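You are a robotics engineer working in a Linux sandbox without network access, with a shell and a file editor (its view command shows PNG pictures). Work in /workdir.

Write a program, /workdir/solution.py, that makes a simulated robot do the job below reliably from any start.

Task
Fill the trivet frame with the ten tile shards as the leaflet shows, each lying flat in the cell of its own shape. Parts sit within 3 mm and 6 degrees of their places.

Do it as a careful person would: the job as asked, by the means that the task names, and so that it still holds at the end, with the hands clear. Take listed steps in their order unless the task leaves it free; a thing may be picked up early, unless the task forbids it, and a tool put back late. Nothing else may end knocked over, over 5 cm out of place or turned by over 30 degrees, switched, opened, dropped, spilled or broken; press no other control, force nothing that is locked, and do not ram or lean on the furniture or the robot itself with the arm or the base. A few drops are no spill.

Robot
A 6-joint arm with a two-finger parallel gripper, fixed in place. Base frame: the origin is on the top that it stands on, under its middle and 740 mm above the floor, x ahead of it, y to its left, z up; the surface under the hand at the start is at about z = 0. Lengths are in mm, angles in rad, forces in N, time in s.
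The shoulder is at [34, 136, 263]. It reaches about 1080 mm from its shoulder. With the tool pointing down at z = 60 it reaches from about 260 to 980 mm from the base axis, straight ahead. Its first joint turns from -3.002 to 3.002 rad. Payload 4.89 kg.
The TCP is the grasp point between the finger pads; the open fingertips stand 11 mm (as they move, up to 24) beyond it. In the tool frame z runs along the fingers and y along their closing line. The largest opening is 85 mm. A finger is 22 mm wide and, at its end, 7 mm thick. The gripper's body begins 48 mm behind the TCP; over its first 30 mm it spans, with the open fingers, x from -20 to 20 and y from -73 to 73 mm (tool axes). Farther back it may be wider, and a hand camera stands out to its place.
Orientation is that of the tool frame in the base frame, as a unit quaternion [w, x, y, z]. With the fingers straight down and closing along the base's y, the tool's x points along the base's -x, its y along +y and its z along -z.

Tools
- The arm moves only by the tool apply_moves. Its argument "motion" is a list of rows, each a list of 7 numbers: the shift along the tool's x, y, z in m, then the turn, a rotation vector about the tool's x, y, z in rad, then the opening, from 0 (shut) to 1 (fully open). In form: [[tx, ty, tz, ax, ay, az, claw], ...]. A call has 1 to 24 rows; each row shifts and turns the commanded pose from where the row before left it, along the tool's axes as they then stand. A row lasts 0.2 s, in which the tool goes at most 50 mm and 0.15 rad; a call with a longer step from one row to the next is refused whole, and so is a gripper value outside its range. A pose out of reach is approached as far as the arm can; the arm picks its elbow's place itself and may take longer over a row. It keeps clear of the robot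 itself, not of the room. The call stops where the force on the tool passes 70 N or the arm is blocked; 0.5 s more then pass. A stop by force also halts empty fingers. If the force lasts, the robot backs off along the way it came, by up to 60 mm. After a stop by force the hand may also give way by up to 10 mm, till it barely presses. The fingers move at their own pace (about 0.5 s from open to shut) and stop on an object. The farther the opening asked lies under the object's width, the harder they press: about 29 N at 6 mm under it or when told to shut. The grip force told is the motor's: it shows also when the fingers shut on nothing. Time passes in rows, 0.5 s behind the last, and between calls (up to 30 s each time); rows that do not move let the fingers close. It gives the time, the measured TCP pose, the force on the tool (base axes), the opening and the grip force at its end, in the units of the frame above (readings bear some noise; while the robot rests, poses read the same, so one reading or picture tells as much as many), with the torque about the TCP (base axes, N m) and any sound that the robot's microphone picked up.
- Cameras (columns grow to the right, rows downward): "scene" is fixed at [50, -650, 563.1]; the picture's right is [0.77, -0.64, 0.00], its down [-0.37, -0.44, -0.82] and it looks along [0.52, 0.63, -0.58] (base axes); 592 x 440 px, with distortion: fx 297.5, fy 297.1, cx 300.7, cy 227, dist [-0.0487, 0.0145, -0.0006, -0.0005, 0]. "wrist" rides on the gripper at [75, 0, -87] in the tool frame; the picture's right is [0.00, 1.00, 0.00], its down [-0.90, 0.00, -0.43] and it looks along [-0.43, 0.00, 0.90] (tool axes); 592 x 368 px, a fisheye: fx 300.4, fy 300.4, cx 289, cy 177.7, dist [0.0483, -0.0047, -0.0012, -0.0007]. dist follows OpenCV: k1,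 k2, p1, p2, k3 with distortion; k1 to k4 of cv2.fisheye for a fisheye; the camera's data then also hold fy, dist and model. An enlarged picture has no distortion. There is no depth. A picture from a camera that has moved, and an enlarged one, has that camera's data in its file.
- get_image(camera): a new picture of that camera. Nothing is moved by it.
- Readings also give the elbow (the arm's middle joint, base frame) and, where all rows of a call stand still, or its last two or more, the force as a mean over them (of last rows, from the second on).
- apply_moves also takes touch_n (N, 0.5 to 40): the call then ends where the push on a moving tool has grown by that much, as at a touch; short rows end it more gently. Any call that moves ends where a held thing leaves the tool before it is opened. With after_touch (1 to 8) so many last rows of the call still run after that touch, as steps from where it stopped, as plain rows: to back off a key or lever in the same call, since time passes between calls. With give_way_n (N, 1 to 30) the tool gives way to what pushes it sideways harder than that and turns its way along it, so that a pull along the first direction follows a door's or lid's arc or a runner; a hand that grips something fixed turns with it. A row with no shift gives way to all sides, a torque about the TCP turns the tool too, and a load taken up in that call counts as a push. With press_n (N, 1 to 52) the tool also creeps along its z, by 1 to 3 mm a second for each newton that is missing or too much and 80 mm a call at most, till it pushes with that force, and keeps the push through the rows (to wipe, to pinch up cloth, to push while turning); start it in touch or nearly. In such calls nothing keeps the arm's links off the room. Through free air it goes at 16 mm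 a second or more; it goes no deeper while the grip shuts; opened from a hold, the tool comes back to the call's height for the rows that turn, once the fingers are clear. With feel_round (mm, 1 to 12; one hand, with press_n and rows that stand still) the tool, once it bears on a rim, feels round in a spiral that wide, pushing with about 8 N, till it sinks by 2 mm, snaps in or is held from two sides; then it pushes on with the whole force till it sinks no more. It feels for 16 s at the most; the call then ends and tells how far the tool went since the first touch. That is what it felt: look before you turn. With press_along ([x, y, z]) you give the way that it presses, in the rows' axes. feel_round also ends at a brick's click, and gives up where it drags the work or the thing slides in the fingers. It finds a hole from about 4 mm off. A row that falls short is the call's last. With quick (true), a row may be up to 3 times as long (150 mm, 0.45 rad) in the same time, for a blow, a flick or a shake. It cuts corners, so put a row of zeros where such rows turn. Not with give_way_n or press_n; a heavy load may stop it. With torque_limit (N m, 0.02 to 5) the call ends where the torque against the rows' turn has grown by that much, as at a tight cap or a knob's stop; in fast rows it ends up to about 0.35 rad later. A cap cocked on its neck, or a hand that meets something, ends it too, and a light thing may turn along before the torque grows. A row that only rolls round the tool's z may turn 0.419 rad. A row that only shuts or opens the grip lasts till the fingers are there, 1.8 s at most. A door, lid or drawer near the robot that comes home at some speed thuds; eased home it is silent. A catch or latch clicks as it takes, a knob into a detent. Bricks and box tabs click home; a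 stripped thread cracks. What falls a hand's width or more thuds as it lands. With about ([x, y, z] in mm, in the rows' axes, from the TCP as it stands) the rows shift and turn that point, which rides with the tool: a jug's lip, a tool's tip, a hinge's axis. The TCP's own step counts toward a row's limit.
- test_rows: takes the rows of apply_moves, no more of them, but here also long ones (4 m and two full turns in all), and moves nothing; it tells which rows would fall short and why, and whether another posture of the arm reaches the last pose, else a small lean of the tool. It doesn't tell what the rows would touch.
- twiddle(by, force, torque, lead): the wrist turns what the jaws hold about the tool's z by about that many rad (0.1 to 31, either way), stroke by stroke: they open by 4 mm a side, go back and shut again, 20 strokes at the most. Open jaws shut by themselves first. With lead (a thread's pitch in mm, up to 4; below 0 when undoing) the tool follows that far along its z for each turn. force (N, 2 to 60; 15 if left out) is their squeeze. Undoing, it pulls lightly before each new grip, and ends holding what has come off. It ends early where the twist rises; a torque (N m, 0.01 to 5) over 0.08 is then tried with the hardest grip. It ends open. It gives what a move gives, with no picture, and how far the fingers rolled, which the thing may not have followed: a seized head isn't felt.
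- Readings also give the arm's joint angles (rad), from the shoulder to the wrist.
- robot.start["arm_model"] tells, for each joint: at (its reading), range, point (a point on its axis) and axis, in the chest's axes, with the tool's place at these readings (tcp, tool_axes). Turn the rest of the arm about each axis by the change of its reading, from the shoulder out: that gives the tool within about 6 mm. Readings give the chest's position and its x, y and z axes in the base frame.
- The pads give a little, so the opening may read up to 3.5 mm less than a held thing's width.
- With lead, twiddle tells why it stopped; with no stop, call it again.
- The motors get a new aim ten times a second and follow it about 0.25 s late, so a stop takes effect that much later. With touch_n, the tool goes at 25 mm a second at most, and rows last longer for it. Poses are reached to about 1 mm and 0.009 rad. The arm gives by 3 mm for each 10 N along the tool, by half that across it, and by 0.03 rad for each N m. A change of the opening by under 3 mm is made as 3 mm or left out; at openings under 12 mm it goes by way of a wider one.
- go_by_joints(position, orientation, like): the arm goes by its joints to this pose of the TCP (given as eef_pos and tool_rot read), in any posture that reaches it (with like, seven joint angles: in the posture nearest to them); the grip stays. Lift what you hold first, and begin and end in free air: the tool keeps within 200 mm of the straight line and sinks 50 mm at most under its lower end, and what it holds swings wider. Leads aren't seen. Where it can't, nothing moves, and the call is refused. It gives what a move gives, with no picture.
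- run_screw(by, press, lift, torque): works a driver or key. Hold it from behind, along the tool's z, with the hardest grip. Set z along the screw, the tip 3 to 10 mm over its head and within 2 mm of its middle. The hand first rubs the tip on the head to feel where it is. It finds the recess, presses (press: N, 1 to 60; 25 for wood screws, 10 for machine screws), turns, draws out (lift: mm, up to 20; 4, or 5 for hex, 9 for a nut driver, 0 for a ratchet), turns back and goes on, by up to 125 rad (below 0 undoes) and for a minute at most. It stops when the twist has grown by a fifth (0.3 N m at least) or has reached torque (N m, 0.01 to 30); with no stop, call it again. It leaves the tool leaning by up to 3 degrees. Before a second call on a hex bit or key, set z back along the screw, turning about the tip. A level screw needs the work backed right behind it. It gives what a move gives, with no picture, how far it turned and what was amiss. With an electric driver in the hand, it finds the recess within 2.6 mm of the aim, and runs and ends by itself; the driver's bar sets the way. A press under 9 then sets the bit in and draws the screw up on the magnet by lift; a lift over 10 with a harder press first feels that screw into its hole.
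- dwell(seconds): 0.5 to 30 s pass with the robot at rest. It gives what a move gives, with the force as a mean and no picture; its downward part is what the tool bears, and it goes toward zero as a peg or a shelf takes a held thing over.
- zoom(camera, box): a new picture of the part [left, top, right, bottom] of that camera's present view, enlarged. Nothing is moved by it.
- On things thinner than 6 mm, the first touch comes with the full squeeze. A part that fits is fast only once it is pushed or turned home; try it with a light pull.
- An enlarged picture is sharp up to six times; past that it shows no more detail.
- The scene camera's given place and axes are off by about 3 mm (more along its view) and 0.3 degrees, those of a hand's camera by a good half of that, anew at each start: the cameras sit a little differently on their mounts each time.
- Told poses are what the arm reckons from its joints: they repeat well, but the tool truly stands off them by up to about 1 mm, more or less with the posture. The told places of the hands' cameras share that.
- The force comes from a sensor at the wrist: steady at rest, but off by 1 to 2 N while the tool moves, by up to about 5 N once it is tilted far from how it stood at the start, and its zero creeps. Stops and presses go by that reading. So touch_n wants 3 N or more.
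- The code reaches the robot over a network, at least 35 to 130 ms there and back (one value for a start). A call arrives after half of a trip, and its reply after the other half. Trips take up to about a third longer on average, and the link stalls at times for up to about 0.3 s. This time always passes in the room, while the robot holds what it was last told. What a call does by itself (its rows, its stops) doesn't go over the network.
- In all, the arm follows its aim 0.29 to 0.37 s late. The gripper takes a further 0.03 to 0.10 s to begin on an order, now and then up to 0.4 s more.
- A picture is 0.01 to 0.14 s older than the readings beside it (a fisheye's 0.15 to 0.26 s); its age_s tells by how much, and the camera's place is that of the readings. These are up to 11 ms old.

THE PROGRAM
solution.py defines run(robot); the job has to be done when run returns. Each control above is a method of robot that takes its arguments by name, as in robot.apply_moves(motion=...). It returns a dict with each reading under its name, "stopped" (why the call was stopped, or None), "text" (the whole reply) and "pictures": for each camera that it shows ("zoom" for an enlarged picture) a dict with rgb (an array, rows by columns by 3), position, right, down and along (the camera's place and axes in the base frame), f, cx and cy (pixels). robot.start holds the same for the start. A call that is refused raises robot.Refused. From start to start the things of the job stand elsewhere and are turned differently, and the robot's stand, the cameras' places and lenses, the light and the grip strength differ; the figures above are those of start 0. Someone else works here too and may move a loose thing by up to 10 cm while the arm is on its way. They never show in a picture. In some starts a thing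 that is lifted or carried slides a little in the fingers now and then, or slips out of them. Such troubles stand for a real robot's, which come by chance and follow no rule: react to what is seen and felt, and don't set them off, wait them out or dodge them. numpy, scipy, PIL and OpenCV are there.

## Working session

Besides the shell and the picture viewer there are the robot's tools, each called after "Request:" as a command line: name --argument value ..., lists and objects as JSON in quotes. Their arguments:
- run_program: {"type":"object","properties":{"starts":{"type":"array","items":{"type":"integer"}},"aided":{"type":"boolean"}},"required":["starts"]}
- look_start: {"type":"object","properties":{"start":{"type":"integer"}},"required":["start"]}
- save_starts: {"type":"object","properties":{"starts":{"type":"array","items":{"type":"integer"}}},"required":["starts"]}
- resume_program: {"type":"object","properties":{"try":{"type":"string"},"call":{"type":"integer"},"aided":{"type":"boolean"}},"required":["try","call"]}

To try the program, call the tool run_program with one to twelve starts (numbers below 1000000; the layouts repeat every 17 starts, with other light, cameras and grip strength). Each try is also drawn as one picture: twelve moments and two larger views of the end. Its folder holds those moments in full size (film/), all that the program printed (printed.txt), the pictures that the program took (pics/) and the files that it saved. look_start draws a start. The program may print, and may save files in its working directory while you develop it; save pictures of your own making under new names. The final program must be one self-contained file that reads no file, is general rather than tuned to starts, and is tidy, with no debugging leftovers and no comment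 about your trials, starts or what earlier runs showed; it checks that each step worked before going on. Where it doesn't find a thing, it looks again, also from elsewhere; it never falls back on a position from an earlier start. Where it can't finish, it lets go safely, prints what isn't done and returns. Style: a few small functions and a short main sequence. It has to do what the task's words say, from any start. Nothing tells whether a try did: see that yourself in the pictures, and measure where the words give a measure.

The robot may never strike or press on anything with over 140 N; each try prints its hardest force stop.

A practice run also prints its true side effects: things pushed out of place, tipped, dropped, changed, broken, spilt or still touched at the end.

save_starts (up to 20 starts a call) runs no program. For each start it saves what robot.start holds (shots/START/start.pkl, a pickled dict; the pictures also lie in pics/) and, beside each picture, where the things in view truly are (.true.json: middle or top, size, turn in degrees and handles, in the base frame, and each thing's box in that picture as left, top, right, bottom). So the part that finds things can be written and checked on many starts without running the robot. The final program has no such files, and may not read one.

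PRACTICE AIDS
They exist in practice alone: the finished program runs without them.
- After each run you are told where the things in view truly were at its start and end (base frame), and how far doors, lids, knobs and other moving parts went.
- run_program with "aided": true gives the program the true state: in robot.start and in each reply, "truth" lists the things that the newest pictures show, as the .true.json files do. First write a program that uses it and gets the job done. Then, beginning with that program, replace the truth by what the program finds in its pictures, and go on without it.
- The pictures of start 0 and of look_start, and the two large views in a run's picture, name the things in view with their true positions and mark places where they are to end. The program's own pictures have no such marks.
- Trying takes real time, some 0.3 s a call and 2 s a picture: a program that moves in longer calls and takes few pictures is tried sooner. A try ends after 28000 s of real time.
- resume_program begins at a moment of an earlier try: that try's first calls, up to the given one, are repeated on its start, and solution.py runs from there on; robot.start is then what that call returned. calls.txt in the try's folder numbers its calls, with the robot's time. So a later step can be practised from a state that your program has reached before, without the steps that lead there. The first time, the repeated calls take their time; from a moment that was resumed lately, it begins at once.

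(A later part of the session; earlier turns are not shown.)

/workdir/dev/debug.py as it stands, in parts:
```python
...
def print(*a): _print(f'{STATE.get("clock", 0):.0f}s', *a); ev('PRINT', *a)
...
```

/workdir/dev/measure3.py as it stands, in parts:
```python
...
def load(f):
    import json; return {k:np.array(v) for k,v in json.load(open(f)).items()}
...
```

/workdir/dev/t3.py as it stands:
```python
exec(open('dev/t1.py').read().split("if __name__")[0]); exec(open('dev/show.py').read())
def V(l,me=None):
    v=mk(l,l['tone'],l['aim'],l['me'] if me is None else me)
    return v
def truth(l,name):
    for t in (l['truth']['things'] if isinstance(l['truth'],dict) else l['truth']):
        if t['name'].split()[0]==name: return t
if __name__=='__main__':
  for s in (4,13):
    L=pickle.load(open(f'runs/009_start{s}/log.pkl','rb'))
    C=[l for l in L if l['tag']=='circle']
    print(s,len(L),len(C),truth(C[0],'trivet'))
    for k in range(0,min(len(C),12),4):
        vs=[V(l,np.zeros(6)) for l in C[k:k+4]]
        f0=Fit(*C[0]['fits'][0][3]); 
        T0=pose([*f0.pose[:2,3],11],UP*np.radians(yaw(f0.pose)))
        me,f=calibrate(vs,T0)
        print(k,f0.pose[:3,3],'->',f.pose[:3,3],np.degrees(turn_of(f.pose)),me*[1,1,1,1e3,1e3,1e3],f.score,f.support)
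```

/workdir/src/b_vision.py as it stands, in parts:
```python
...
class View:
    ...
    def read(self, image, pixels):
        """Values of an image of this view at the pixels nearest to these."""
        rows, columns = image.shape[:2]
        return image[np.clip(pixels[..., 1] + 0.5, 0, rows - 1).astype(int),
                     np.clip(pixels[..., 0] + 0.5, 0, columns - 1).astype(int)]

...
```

```bash
cd /workdir && cat src/e_task.py; cat dev/debug.py dev/faults.py dev/ed.py; cat dev/ev.sh ev.sh 2>/dev/null
```

```text
# ---------------------------------------------------------------- handling the shards

PINCH = 5.5       # how far down a shard's sides the fingertips reach
SQUEEZE = 9.0     # how far under a shard's width the fingers are told to close
LIFT = 45.0       # from the table to a carried shard
HOVER = 27.0      # from a cell's floor to the shard that is about to go in

Grip = namedtuple("Grip", "tool width opening")


def finger_points(opening):
    y, z = opening / 2, fingertip(opening)
    tips = grid([-11, -4, 4, 11], [y, y + 7, -y, -y - 7], [z])
    return np.r_[tips, grid([-11, 11], [y + 12, -y - 12], [z - 12, z - 30])]


def pinches(shard):
    """Poses of the fingertips, on the shard's top, that close on two opposite sides; with width and wedge.

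    The pads sit toward the narrow end, so that their far edges bear in line with the shard's middle.
    """
    for side in (0, 1):
        a, b = shard.normals[[side, side + 2]]
        across = unit(a - b)
        near, far = shard.offsets[[side, side + 2]] / [a @ across, b @ across]
        middle = across * (near + far) / 2 + 8 * unit(a + b) + UP * THICK / 2
        for turn in (np.pi / 2, -np.pi / 2) if near - far < 72 else ():
            yield upright(middle, np.arctan2(across[1], across[0]) + turn), near - far, norm(a + b)


def fits_cell(bench, name, hold):
    """Whether a shard held like this can be let into its cell before the fingers meet its neighbours."""
    depth = THICK / 2 - place(inv(hold), finger_points(bench.arm.opening))[:, 2].min()
    tool = bench.seat(name) @ inv(hold)
    return depth < PINCH + 2.5 and bench.arm.room(np.array([tool, raised(tool, LIFT)])).min() > 0


def grips(bench, name):
    """Grips that reach the shard and keep clear of other things, the best first.

    An upright, shallow one takes it straight to its cell; the others only fetch it to a better place.
    """
    arm, T, found = bench.arm, bench.shards[name], []
    slide, pitch, roll, yaw = grid([0, -8, 8], np.radians(np.arange(-40, 41, 10)), [0, -0.12, 0.12],
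                                   [0, -0.26, 0.26, -0.52, 0.52]).T
    leaning = (pitch != 0) | (roll != 0) | (yaw != 0)
    variants = (pose(np.c_[slide, 0 * slide, PINCH + 3 * leaning], np.outer(yaw, UP))
                @ pose(turn=np.c_[roll, pitch, 0 * roll]))
    for pinch, width, wedge in pinches(SHARDS[name]):
        holds = pinch @ variants @ pose([0, 0, -fingertip(width)])
        tools, placing = T @ holds, bench.seat(name) @ holds
        openings = np.minimum(width + 12 + 55 * abs(yaw), FULL)
        fingers = np.array([np.r_[finger_points(width), finger_points(opening)] for opening in openings])
        gap = np.minimum(bench.gap(place(tools, fingers), name).min(1),
                         (bench.gap(place(tools, HAND_BALLS[2:, :3]), name) - HAND_BALLS[2:, 3]).min(1))
        room = np.minimum(arm.room(tools), arm.room(raised(tools, LIFT)))
        direct = ~leaning & (np.minimum(arm.room(placing), arm.room(raised(placing, LIFT))) > 8)
        cost = (width / 12 + 4 * wedge + 6 * ~direct + abs(slide) / 4 + 3 * abs(pitch) + 20 * abs(roll)
                + 6 * abs(yaw) + (4 - gap).clip(0) + (15 - room).clip(0) / 5
                + 0.2 * abs(posture(tools)[2] - posture(arm.tool[None])[2]))
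        found += [(cost[i], Grip(tools[i], width, openings[i])) for i in np.flatnonzero((gap > 1) & (room > 0))]
    return [grip for _, grip in sorted(found, key=lambda item: item[0])]


def approach(bench, name):
    """Bring the hand over the shard until a fresh look agrees with the grip; None if there is no grip."""
    arm = bench.arm
    arm.asked = FULL
    for looks in range(6):
        choices, way = grips(bench, name), None
        for grip in choices[:4] + choices[4::max(1, len(choices) // 25)]:
            way = arm.route(raised(grip.tool, LIFT), [grip.tool])
            if way is not None:
                break
        if way is None and looks:
            return None
        if way is None:
            bench.hover_over(bench.shards[name][:3, 3])
        elif looks and (abs(change(arm.tool, way[-1])) < [12, 12, 12, 0.3, 0.3, 0.3]).all():
            return grip
        else:
            arm.move(way)
        bench.sight(name)
    raise Trouble("it keeps moving")


def pick(bench, name, grip):
    """Grip and lift the shard; gives its pose in the tool's axes."""
    arm = bench.arm
    arm.asked = grip.opening
    arm.shift(raised(grip.tool, 14))
    if arm.feel(grip.tool, 4.0) and arm.tool[2, 3] > grip.tool[2, 3] + 1.5:
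        raise Trouble("the fingers met something")
    hold = inv(arm.tool) @ bench.shards[name]
    arm.grip(grip.width - SQUEEZE)
    if not arm.is_holding() or arm.opening > grip.opening - 4:
        arm.grip(grip.opening)
        raise Trouble("the fingers did not close on it")
    bench.held, arm.load = (name, hold), SHARDS[name].radius
    arm.rise(LIFT)
    bench.held = name, bench.measure_hold(name, hold)


def release(bench, rest):
    """Let the held shard go, expecting it to come to rest at a pose, and raise the open hand."""
    arm = bench.arm
    arm.grip(arm.opening + 7)
    bench.shards[bench.held[0]], bench.held, arm.load = rest, None, 0.0
    arm.rise(16)
    arm.asked = FULL
    arm.rise(LIFT - 16)


def free_places(bench, name, start):
    """Places on the table, the handiest first, where the shard lies clear of all and within easy reach."""
    radius, hull = SHARDS[name].radius, cv2.convexHull(np.float32(bench.table))
    low, high = bench.table.min(0), bench.table.max(0)
    points = grid(np.arange(low[0], high[0], 20), np.arange(low[1], high[1], 20), [THICK / 2])
    points = points[[cv2.pointPolygonTest(hull, tuple(point[:2]), True) > 5 for point in points]]
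    clear = np.min([slab.distance(T, points) for slab, T in bench.things(name)], axis=0) - radius
    clear = np.minimum(clear, bench.arm.obstacles.query(points)[0] - radius - 60)
    reach = norm(points[:, :2] - SHOULDER[:2], axis=1)
    cost = (norm(points - start, axis=1) + 0.4 * norm(points - bench.frame[:3, 3], axis=1)
            + 8 * (30 - clear).clip(0) + 4 * (abs(reach - 600) - 230).clip(0))
    return points[clear > 5][np.argsort(cost[clear > 5])]


def set_aside(bench):
    """Lay the held shard flat on a free part of the table."""
    arm, (name, hold) = bench.arm, bench.held
    T = arm.tool @ hold
    flat = SHARDS[name].laid(T)
    flat[:3, 3] = 0
    turns = np.outer([0, 0.5, -0.5, 1, -1, 1.6, -1.6, 2.3, -2.3, np.pi], UP)
    tools = np.concatenate([pose(point, turns) @ flat @ inv(hold)
                            for point in free_places(bench, name, T[:3, 3])[:40:4]])
    tools = tools[np.minimum(arm.room(tools), arm.room(raised(tools, LIFT))) > 8]
    arm.travel(*raised(tools[:30:2], LIFT))
    rest = raised(arm.aim, -LIFT)
    arm.feel(raised(rest, 12), 5.0) or arm.feel(raised(rest, -4))
    release(bench, arm.tool @ hold)


def insert(bench):
    """Carry the held shard over its cell, measure both there, and let it in by touch."""
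    arm, (name, hold) = bench.arm, bench.held
    for _ in range(4):
        if not fits_cell(bench, name, hold):
            break
        arm.travel(raised(bench.seat(name) @ inv(hold), HOVER))
        frame = bench.check_frame(name, hold)
        before, hold = hold, bench.measure_hold(name, hold)
        bench.held, slid = (name, hold), change(before, hold)
        if norm(slid[:3]) > 4 or norm(slid[3:]) > 0.08:
            continue
        target = frame @ SEATS[name] @ inv(hold)
        arm.shift(raised(target, 21))
        arm.feel(raised(target, 11), 4.0) or arm.feel(raised(target, -2))
        if arm.tool[2, 3] < target[2, 3] + PINCH + 3:
            return release(bench, bench.seat(name))
        arm.shift(raised(target, HOVER))
    set_aside(bench)


def drag(bench, name, goal):
    """Slide the shard to a pose nearby, with two fingertips pressed lightly on its top."""
    arm, T = bench.arm, bench.shards[name]
    step = change(T, goal) * [1, 1, 0, 0, 0, 1]
    tools = upright(place(T, [UP * THICK / 2])[0] + UP * fingertip(0), np.arange(0, 6.2, 0.4))
    tools = tools[np.argsort(norm(turn_of(tools @ inv(arm.tool)), axis=1))]
    arm.asked = 0.0
    arm.travel(*raised(tools[np.minimum(arm.room(tools), arm.room(nudged(tools, step))) > 0], 30))
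    arm.feel(raised(arm.aim, -38))
    arm.shift(raised(arm.aim, -1.5))
    arm.follow(line(arm.aim, nudged(arm.aim, step), 2.0))
    bench.shards[name] = goal
    arm.rise(16)
    arm.asked = FULL
    arm.rise(LIFT - 16)


def roomier(bench, name):
    """The shard's pose a little way off, in the direction in which it gains the most room."""
    T, edges = bench.shards[name], place(bench.shards[name], SHARDS[name].marks[:, :3])
    ways = place(pose(turn=np.outer(np.arange(24) * np.pi / 12, UP)), [(30, 0, 0)])
    edges[:, 2] = THICK
    room = sum(bench.gap(edges + ways * share, name).min(1) for share in (0.2, 0.5, 1))
    ends = T[:3, 3] + ways[:, 0]
    room += 0.2 * bench.arm.obstacles.query(ends)[0].clip(0, 150)
    room -= 0.1 * abs(norm((ends - SHOULDER)[:, :2], axis=1) - 600)
    return pose(ways[np.argmax(room), 0]) @ T


def recover(bench):
    """Get the hand empty, open and clear of the table after something went wrong."""
    arm = bench.arm
    if bench.held and arm.is_holding():
        with suppress(Trouble):
            return set_aside(bench)
    if bench.held and arm.is_holding():
        arm.feel(raised(arm.aim, 25 - arm.tool[2, 3]), 4.0)
        arm.grip(arm.opening + 7)
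    if bench.held:
        name, hold = bench.held
        bench.shards[name], bench.held, arm.load = SHARDS[name].laid(arm.tool @ hold), None, 0.0
    arm.follow(line(arm.aim, raised(arm.aim, np.clip(85 - arm.tool[2, 3], 0, 60))))
    arm.grip(FULL)


def advance(bench, name):
    """Take the shard one step nearer to lying in its cell, and look at the result."""
    off = change(bench.seat(name), bench.shards[name])
    if norm(off[:2]) < 8 and norm(off[3:]) < 0.25 and off[2] < 8:
        drag(bench, name, bench.seat(name))
    elif grip := approach(bench, name):
        pick(bench, name, grip)
        insert(bench)
    else:
        drag(bench, name, roomier(bench, name))
    bench.sight(name)


@contextmanager
def attempt(bench, what):
    """Run a step; if it goes wrong, say so and make the hand ready for the next."""
    try:
        yield
    except (Trouble, bench.robot.Refused) as trouble:
        print(f"{what}: {trouble}")
        recover(bench)


def install(bench, name):
    """Work at one shard until it is seen seated in its cell."""
    for _ in range(6):
        with attempt(bench, f"{name} shard"):
            if bench.stale:
                bench.survey()
            if name not in bench.shards:
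                bench.seek(name)
            if not bench.is_seated(name):
                advance(bench, name)
        if bench.is_seated(name):
            return


def run(robot):
    bench, amiss = Bench(robot), list(SHARDS)
    for _ in range(2):
        for name in amiss:
            install(bench, name)
        with attempt(bench, "last check"):
            amiss = bench.inspect()
        if not amiss:
            break
    print(f"Not done: {', '.join(amiss)}" if amiss else "All ten shards lie in their cells.")


# ---- development wrapper
import pickle, sys, time, traceback
np.set_printoptions(precision=1, suppress=True, linewidth=170)
LOG, EV, _print = [], open('events.txt', 'w'), print
def ev(*a): _print(f'{STATE.get("clock", 0):5.0f}', *a, file=EV, flush=True)
def print(*a): _print(f'{STATE.get("clock", 0):.0f}s', *a); ev('PRINT', *a)
STATE = {}
def short(T): return f'{T[:3, 3]} yaw {np.degrees(np.arctan2(T[1, 0], T[0, 0])):.1f} tilt {np.degrees(tilt_of(T)):.1f}'
_look, _note, _fit, _run = Bench.look, Arm.note, fit, run
def look(self, aim, radius):
    v = _look(self, aim, radius); v.n = len(LOG)
    LOG.append(dict(tag=sys._getframe(1).f_code.co_name, aim=np.array(aim), p=v.tool[:3, 3].copy(), R=v.tool[:3, :3].copy(), opening=self.arm.opening,
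        pic=dict(rgb=v.rgb.astype(np.uint8), f=v.f, cx=v.centre[0], cy=v.centre[1], right=v.told[:3, 0], down=v.told[:3, 1], along=v.told[:3, 2], position=v.told[:3, 3]),
        me=self.mount_error.copy(), tone=v.table_tone, frame=self.frame, leaflet=self.leaflet, shards=dict(self.shards), held=self.held, fits=[], truth=STATE.get('truth'), clock=STATE.get('clock')))
    return v
def note(self, reply, aim):
    STATE['clock'] = reply['clock']; STATE['calls'] = STATE.get('calls', 0) + 1
    if reply.get('stopped') and 'as was asked' not in reply['stopped']: ev('STOP', reply['stopped'].split(';')[0], reply['eef_pos'], reply['opening'], reply['contact_force'])
    elif norm(reply['contact_force']) > 15: ev('FORCE', reply['eef_pos'], reply['opening'], reply['contact_force'])
    if reply.get('sound') or 'thud' in reply['text']: ev('SOUND', reply.get('sound'), reply['eef_pos'])
    return _note(self, reply, aim)
def fit(views, slab, guess, spread):
    f = _fit(views, slab, guess, spread); LOG[views[0].n]['fits'].append((slab.name, guess, spread, tuple(f)))
    if sys._getframe(1).f_code.co_name in ('check_frame',): ev(f'  #{views[0].n} frame', change(guess, f.pose)[:3], f'{f.score:.2f} {f.support:.2f}')
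    return f
_likelier = likelier
def truly(name):
    t = STATE.get('truth') or []; t = [x for x in (t['things'] if isinstance(t, dict) else t) if x['name'].startswith(name)]
    return f"T{t[0]['tilt']}{[round(z) for z in t[0]['foot_top_z']]}" if t else ''
def likelier(a, b, m):
    f = _likelier(a, b, m); fr = sys._getframe(1); loc = fr.f_locals; c = change(loc['guess'], f.pose)
    tag = fr.f_code.co_name if fr.f_code.co_name != 'locate' else sys._getframe(2).f_code.co_name
    ev(f'  #{loc["views"][0].n}', tag, loc['name'], short(f.pose), 'd', c[:3], np.degrees(c[3:]), f'near {a.score:.2f} far {b.score:.2f} sup {f.support:.2f}', 'LOOSE' if f is b else '', truly(loc['name']))
    return f
def traced(f, after=None):
    def g(*a, **k):
        ev(f.__name__, *[x for x in a if isinstance(x, str)], a[0].arm.tool[:3, 3], a[0].arm.opening); r = f(*a, **k)
        if after: after(*a)
        return r
    return g
def surveyed(b):
    ev('frame', short(b.frame), 'mount', b.mount_error * [1, 1, 1, 1e3, 1e3, 1e3], 'leaflet', None if b.leaflet is None else short(b.leaflet))
    ev(*[f'{n} {T[:2, 3].round()} {np.degrees(np.arctan2(T[1, 0], T[0, 0])):.0f};' for n, T in b.shards.items()])
Bench.look, Arm.note, Bench.survey = look, note, traced(Bench.survey, surveyed)
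_pick = pick
def pick(bench, name, grip):
    ev('pick', name, short(grip.tool @ DOWN), f'w {grip.width:.0f} o {grip.opening:.0f}'); _pick(bench, name, grip); ev('  opening', bench.arm.opening)
_release = release
def release(bench, rest):
    ev('release at', change(rest, bench.arm.tool @ bench.held[1]) * [1, 1, 1, 57, 57, 57], 'tips z', round(bench.arm.tool[2, 3] - fingertip(bench.arm.opening), 1)); return _release(bench, rest)
set_aside, drag, recover = map(traced, (set_aside, drag, recover))
def run(robot):
    zoom = robot.zoom; t0 = time.time()
    def z(**k):
        r = zoom(**k); STATE['truth'] = r.get('truth'); return r
    robot.zoom = z
    try: _run(robot)
    finally: pickle.dump(LOG, open('log.pkl', 'wb')); ev('cpu', round(time.process_time()), 'real', round(time.time() - t0), 'calls', STATE['calls'], 'pics', len(LOG))


# ---- fault injection: starts 1xx misplace, 2xx drop anywhere, 3xx drop near the frame's edge
import os
START = int(os.getcwd().split('start')[1]); MODE = START // 100; RNG = np.random.default_rng(START); DONE = set()
_check = Bench.check_frame
def check_frame(self, name, hold):
    F = _check(self, name, hold)
    if MODE == 1 and name not in DONE:
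        DONE.add(name); a, d = RNG.uniform(0, 7), RNG.uniform(2.5, 6); step = [d * np.cos(a), d * np.sin(a), 0, 0, 0, RNG.normal() * 0.05]
        ev('FAULT', name, np.array(step) * [1, 1, 1, 1, 1, 57]); return nudged(F @ SEATS[name], step) @ inv(SEATS[name])
    return F
Bench.check_frame = check_frame
_insert = insert
def insert(bench):
    arm, (name, hold) = bench.arm, bench.held
    if MODE in (2, 3) and name not in DONE and fits_cell(bench, name, hold):
        DONE.add(name); way = arm.route(raised(bench.seat(name) @ inv(hold), HOVER))
        way = np.concatenate([line(a, b, 46) for a, b in zip([arm.aim, *way], way)])
        d = FRAME.distance(bench.frame, (way @ hold)[:, :3, 3] * [1, 1, 0] + UP * 11)
        k = RNG.integers(max(0, np.argmax(d < 60) - 1), len(way)) if MODE == 2 else max(0, np.argmax(d < RNG.uniform(-5, 35)) - 1)
        way = np.r_[way[:k + 2], way[:k + 2][-1:]]; rows = rows_for(arm.aim, way, arm.asked); arm.asked = arm.opening + 9
        for r in rows[min(k, len(rows) - 2):]: r[6] = arm.asked / FULL
        for i in range(0, len(rows), 24): arm.note(bench.robot.apply_moves(motion=rows[i:i + 24]), None)
        ev('FAULT drop', name, arm.tool[:3, 3], round(d[min(k + 1, len(d) - 1)])); raise Trouble('dropped on purpose')
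    return _insert(bench)
A,B,C,D,T=[f'/workdir/src/{x}.py' for x in('a_parts','b_vision','c_arm','d_bench','e_task')]
def sub(f,a,b):
    s=open(f).read(); assert s.count(a)==1,(f,s.count(a),a); open(f,'w').write(s.replace(a,b))
def between(f,a,z,b):
    s=open(f).read(); i=s.index(a); j=len(s) if z is None else s.index(z,i+1); open(f,'w').write(s[:i]+b+s[j:])
#!/bin/bash
# brief of unusual events in the given run
for d in /workdir/runs/$1*; do echo "== $(basename $d)"; grep -E "PRINT|FAULT|STOP|FORCE|SOUND|LOOSE|search|cpu|set_aside|drag|survey|seek|pick .*tilt ([1-9]|[1-9][0-9])\.|topple|turn_over" $d/events.txt | cut -c1-${2:-170} | head -${3:-40}; done
```

```bash
cd /workdir; ls runs; cat dev/ov.py dev/t4.py; ls dev; ls runs/012_start207 | head -20
```

```text
002_start0
003_start2
004_start2
006_start1
006_start10
006_start12
006_start14
006_start16
006_start2
006_start21
006_start25
006_start28
006_start30
006_start6
006_start9
007_start2
008_start13
008_start4
009_start13
009_start4
010_start13
010_start4
011_start1
011_start12
011_start14
011_start16
011_start5
011_start6
012_start102
012_start109
012_start207
012_start321
# usage: ov.py run_dir idx[:fitno] ...   overlays of logged fits
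exec(open('dev/t4.py').read().split("if __name__=='__main__':\n  rng")[0])
if __name__=='__main__':
    L=pickle.load(open(f'runs/{sys.argv[1]}/log.pkl','rb')); ims=[]
    for a in sys.argv[2:]:
        i,*k=map(int,a.split(':')); l=L[i]; v=V(l)
        if not k: ims.append(cv2.copyMakeBorder(draw(v),0,max(0,v.rgb.shape[1]-v.rgb.shape[0]),0,max(0,v.rgb.shape[0]-v.rgb.shape[1]),0)); print(i,l['tag'],len(l['fits'])); continue
        n,g,sp,f=l['fits'][k[0]]; pr=FRAME if n=='frame' else SHARDS[n]
        t=truth(l,n) if l['truth'] and n!='frame' else None
        print(a,l['tag'],n,f[0][:3,3],f[1:],t and (t['tilt'],t['foot_top_z'],err(f[0],tpose(t))))
        ims.append(overlay(v,pr,f[0],25))
    sheet(ims,'view/a.png',min(3,len(ims)),640)
exec(open('dev/t3.py').read().split("if __name__=='__main__':\n  for s")[0])
def tpose(t):
    n=t['name'].split()[0]; T=pose(t['centre'],UP*np.radians(t['yaw']))
    o=np.array(OUTLINES[n]); T=T@pose([*(centroid(o)-(o.min(0)+o.max(0))/2),0]); T[2,3]=np.mean(t['foot_top_z']); return T
if __name__=='__main__':
  rng=np.random.default_rng(0); R=[]
  for s,me in ((4,[-.95,.05,2.2,1e-3,-1e-3,-.4e-3]),(13,[.6,1.1,.7,-2.3e-3,1.5e-3,-.6e-3])):
    L=pickle.load(open(f'runs/009_start{s}/log.pkl','rb')); seen={}
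    for i,l in enumerate(L):
        if l['tag'] not in('sight','measure_hold') or not l['fits']: continue
        n=l['fits'][0][0]; t=truth(l,n)
        if t is None or seen.get((n,l['tag']),0)>=2 or norm(np.array(t['centre'][:2])-l['aim'][:2])>25: continue
        seen[n,l['tag']]=seen.get((n,l['tag']),0)+1
        G=tpose(t); v=V(l,np.array(me)); g=nudged(G,rng.normal(size=6)*[1,1,.3,0,0,.02])
        a=fit(v,SHARDS[n],g,LYING if l['tag']=='sight' else HELD); b=fit(v,SHARDS[n],g,LOOSE)
        print(s,i,l['tag'][:5],n,t['tilt'],t['foot_top_z'],err(a.pose,G).round(1),f'{a.score:.2f} {a.support:.2f}',err(b.pose,G).round(1),f'{b.score-a.score:.3f}')
base0.py
col.pkl
colours.py
debug.py
ed.py
ev.sh
faults.py
frame_med.npy
measure.py
measure2.py
measure3.py
ov.py
rect.py
sheet.py
show.py
sol_011.py
t1.py
t2.py
t3.py
t4.py
t5.py
t6.py
t7.py
t8.py
t9.py
test1.py
tones.pkl
tones.py
tplot.py
x.pkl
calls.txt
events.txt
film
film.png
log.pkl
pics
printed.txt
solution.py
```

```bash
cd /workdir && for s in 207 321; do echo == $s; grep -n -E "FAULT|PRINT" runs/012_start$s/events.txt | cut -c1-150 | head -40; done
```

```text
== 207
8:   59 FAULT drop green [ 554.8 -287.6   79.9] 40
9:   59 PRINT green shard: dropped on purpose
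32:  110 FAULT drop white [ 440.7 -165.3   78.5] 1
33:  110 PRINT white shard: dropped on purpose
49:  225 PRINT white shard: it keeps moving
63:  341 PRINT white shard: it keeps moving
77:  458 PRINT white shard: it keeps moving
91:  573 PRINT white shard: it keeps moving
105:  688 PRINT white shard: it keeps moving
111:  704 FAULT drop purple [ 390.2 -381.6   77.7] 36
112:  704 PRINT purple shard: dropped on purpose
129:  752 FAULT drop red [ 464.3 -351.8   78.3] 13
130:  752 PRINT red shard: dropped on purpose
145:  791 FAULT drop black [ 378.7 -249.9   77.7] -11
146:  791 PRINT black shard: dropped on purpose
155:  838 FAULT drop yellow [ 445.4 -261.4   75.4] -11
156:  838 PRINT yellow shard: dropped on purpose
175:  957 PRINT yellow shard: it keeps moving
189: 1074 PRINT yellow shard: it keeps moving
203: 1191 PRINT yellow shard: it keeps moving
217: 1307 PRINT yellow shard: it keeps moving
231: 1420 PRINT yellow shard: it keeps moving
244: 1463 FAULT drop grey [ 462.4 -229.9   76.5] -11
245: 1463 PRINT grey shard: dropped on purpose
268: 1478 PRINT grey shard: it is not where it was last seen
270: 1494 PRINT grey shard: there is no free way
272: 1496 PRINT grey shard: there is no free way
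274: 1498 PRINT grey shard: there is no free way
280: 1519 FAULT drop pink [ 320.2 -259.7   79.2] -9
281: 1519 PRINT pink shard: dropped on purpose
315: 1546 PRINT pink shard: it is not where it was last seen
436: 1694 PRINT pink shard: it is not where it was last seen
505: 1790 PRINT pink shard: it is not where it was last seen
527: 1822 PRINT pink shard: it is not where it was last seen
533: 1843 FAULT drop orange [ 392.8 -211.2   77.9] -11
534: 1843 PRINT orange shard: dropped on purpose
543: 1889 FAULT drop blue [ 477.  -190.2   77.6] -11
544: 1889 PRINT blue shard: dropped on purpose
561: 2026 PRINT blue shard: it keeps moving
575: 2160 PRINT blue shard: it keeps moving
== 321
8:   63 FAULT drop green [ 685.5 -384.    80.9] 20
9:   63 PRINT green shard: dropped on purpose
23:  104 FAULT drop white [ 704.4 -366.5   78.7] 28
24:  104 PRINT white shard: dropped on purpose
42:  168 FAULT drop purple [ 471.8 -364.9   78.1] 13
43:  168 PRINT purple shard: dropped on purpose
106:  232 PRINT purple shard: it is not where it was last seen
170:  390 PRINT purple shard: it is not where it was last seen
193:  432 PRINT purple shard: it is not where it was last seen
226:  513 PRINT purple shard: it is not where it was last seen
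244:  615 FAULT drop red [ 470.1 -372.    79.7] 15
245:  615 PRINT red shard: dropped on purpose
262:  659 FAULT drop black [ 687.1 -298.9   79.6] 11
263:  659 PRINT black shard: dropped on purpose
288:  703 FAULT drop yellow [ 587.2 -160.1   79.4] 31
289:  703 PRINT yellow shard: dropped on purpose
305:  764 FAULT drop grey [ 610.5 -373.2   78.2] 21
306:  764 PRINT grey shard: dropped on purpose
322:  821 FAULT drop pink [ 567.6 -194.9   78.1] -2
323:  821 PRINT pink shard: dropped on purpose
340:  885 FAULT drop orange [ 677.  -217.5   79.1] 7
341:  885 PRINT orange shard: dropped on purpose
394: 1007 FAULT drop blue [ 538.6 -154.4   79.5] 31
395: 1007 PRINT blue shard: dropped on purpose
425: 1123 PRINT purple shard: it is not where it was last seen
541: 1325 PRINT purple shard: it is not where it was last seen
597: 1426 PRINT purple shard: it is not where it was last seen
608: 1487 PRINT purple shard: it is not where it was last seen
660: 1623 PRINT Not done: purple, orange
```

```bash
cd /workdir && cat > dev/t10.py <<'E'
exec(open('dev/t4.py').read().split("if __name__=='__main__':\n  rng")[0])
for s in (207,321):
    L=pickle.load(open(f'runs/012_start{s}/log.pkl','rb')); last={}
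    for i,l in enumerate(L):
        t=l['truth'] or []; t=t['things'] if isinstance(t,dict) else t
        for x in t:
            if 'shard' in x['name']:
                k=(x['tilt']//5,round(x['foot_top_z'][0]/4))
                if last.get(x['name'],(0,0))!=k and x['tilt']>4: print(s,i,l['tag'],x['name'],x['tilt'],x['foot_top_z'],np.round(x['centre']))
                last[x['name']]=k
E
python3 dev/t10.py
```

```text
207 25 sight white tile shard 26 [-3.0, 43.0] [ 432. -149.   20.]
207 202 sight yellow tile shard 13 [20.0, 55.0] [ 457. -277.   37.]
207 359 sight grey tile shard 30 [11.0, 59.0] [ 447. -224.   35.]
207 359 sight yellow tile shard 16 [18.0, 56.0] [ 466. -281.   37.]
207 368 sight pink tile shard 90 [0.0, 53.0] [ 298. -261.   26.]
207 430 sight orange tile shard 13 [13.0, 46.0] [ 425. -169.   30.]
207 437 sight orange tile shard 12 [14.0, 45.0] [ 424. -168.   30.]
207 601 measure_hold orange tile shard 45 [19.0, 62.0] [ 418. -177.   40.]
207 602 check_frame orange tile shard 180 [22.0, 39.0] [ 390. -213.   31.]
207 624 sight yellow tile shard 20 [15.0, 54.0] [ 478. -275.   35.]
207 640 check_frame black tile shard 24 [29.0, 81.0] [ 377. -252.   55.]
207 642 sight pink tile shard 180 [0.0, 17.0] [ 266. -256.    9.]
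207 647 check_frame black tile shard 24 [29.0, 80.0] [ 378. -252.   54.]
207 654 check_frame black tile shard 23 [30.0, 80.0] [ 378. -251.   55.]
207 661 check_frame black tile shard 22 [30.0, 79.0] [ 378. -252.   55.]
207 668 check_frame black tile shard 21 [31.0, 78.0] [ 378. -252.   54.]
207 900 sight yellow tile shard 15 [16.0, 53.0] [ 484. -276.   35.]
207 912 sight yellow tile shard 12 [20.0, 53.0] [ 495. -279.   36.]
207 955 sight yellow tile shard 30 [-3.0, 53.0] [ 525. -279.   25.]
207 955 sight orange tile shard 179 [22.0, 39.0] [ 430. -235.   31.]
321 36 sight purple tile shard 180 [0.0, 17.0] [ 445. -287.    9.]
321 180 sight orange tile shard 90 [-4.0, 40.0] [ 714. -203.   18.]
321 184 measure_hold orange tile shard 90 [41.0, 85.0] [ 713. -204.   63.]
321 185 sight orange tile shard 90 [-4.0, 40.0] [ 745. -206.   18.]
321 187 measure_hold orange tile shard 90 [41.0, 85.0] [ 744. -207.   63.]
321 188 sight orange tile shard 90 [-4.0, 40.0] [ 745. -224.   18.]
321 190 measure_hold orange tile shard 90 [42.0, 85.0] [ 745. -226.   63.]
321 191 sight orange tile shard 90 [-4.0, 40.0] [ 745. -224.   18.]
321 193 measure_hold orange tile shard 90 [41.0, 85.0] [ 745. -225.   63.]
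321 194 sight orange tile shard 90 [-4.0, 40.0] [ 745. -224.   18.]
321 196 measure_hold orange tile shard 90 [42.0, 85.0] [ 745. -224.   63.]
321 197 sight orange tile shard 90 [-4.0, 40.0] [ 744. -224.   18.]
321 305 measure_hold orange tile shard 90 [41.0, 85.0] [ 744. -225.   63.]
321 306 sight orange tile shard 90 [-4.0, 40.0] [ 745. -224.   18.]
321 308 measure_hold orange tile shard 90 [41.0, 85.0] [ 745. -226.   63.]
321 309 sight orange tile shard 90 [-4.0, 40.0] [ 744. -224.   18.]
321 311 measure_hold orange tile shard 90 [41.0, 85.0] [ 745. -225.   63.]
321 312 sight orange tile shard 90 [-4.0, 40.0] [ 744. -224.   18.]
321 314 measure_hold orange tile shard 90 [41.0, 85.0] [ 745. -225.   63.]
321 315 sight orange tile shard 90 [-4.0, 40.0] [ 745. -224.   18.]
321 317 measure_hold orange tile shard 90 [42.0, 85.0] [ 745. -225.   64.]
321 318 sight orange tile shard 90 [-4.0, 40.0] [ 744. -223.   18.]
321 320 measure_hold orange tile shard 90 [41.0, 85.0] [ 744. -225.   63.]
321 321 sight orange tile shard 90 [-4.0, 40.0] [ 745. -224.   18.]
```

View /workdir/runs/012_start321/film.png

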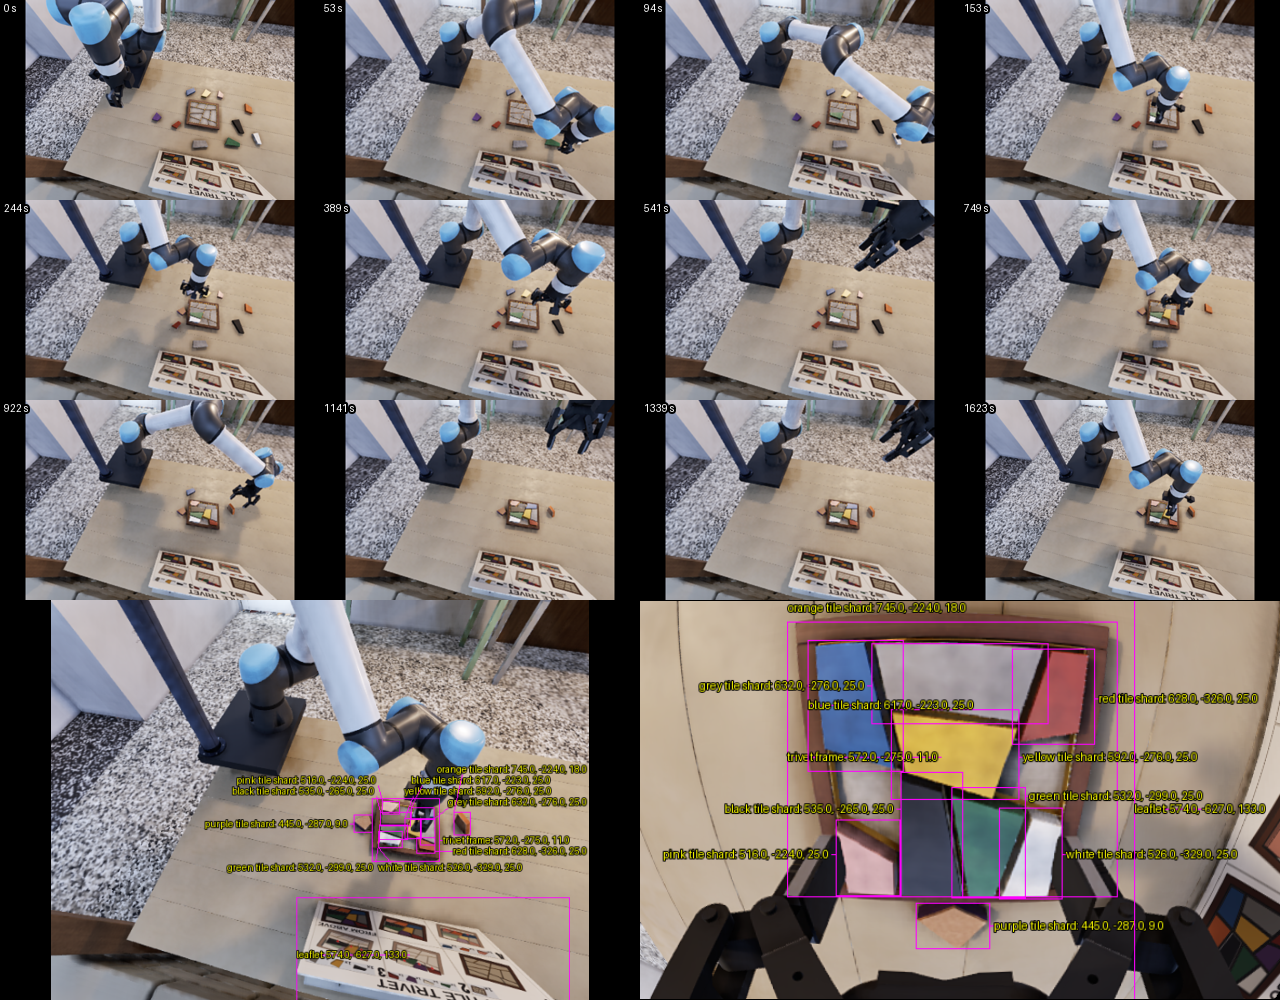

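```bash
cd /workdir && python3 dev/ov.py 012_start321 36 37 38 180 184 185 && cp view/a.png view/b.png && python3 dev/ov.py 012_start207 368 642 602 359 25 955
```

```text
36 sight 2
37 sight 14
38 sight 22
180 sight 2
184 measure_hold 2
185 sight 2
368 sight 22
642 sight 2
602 check_frame 1
359 sight 2
25 sight 8
955 sight 2
```

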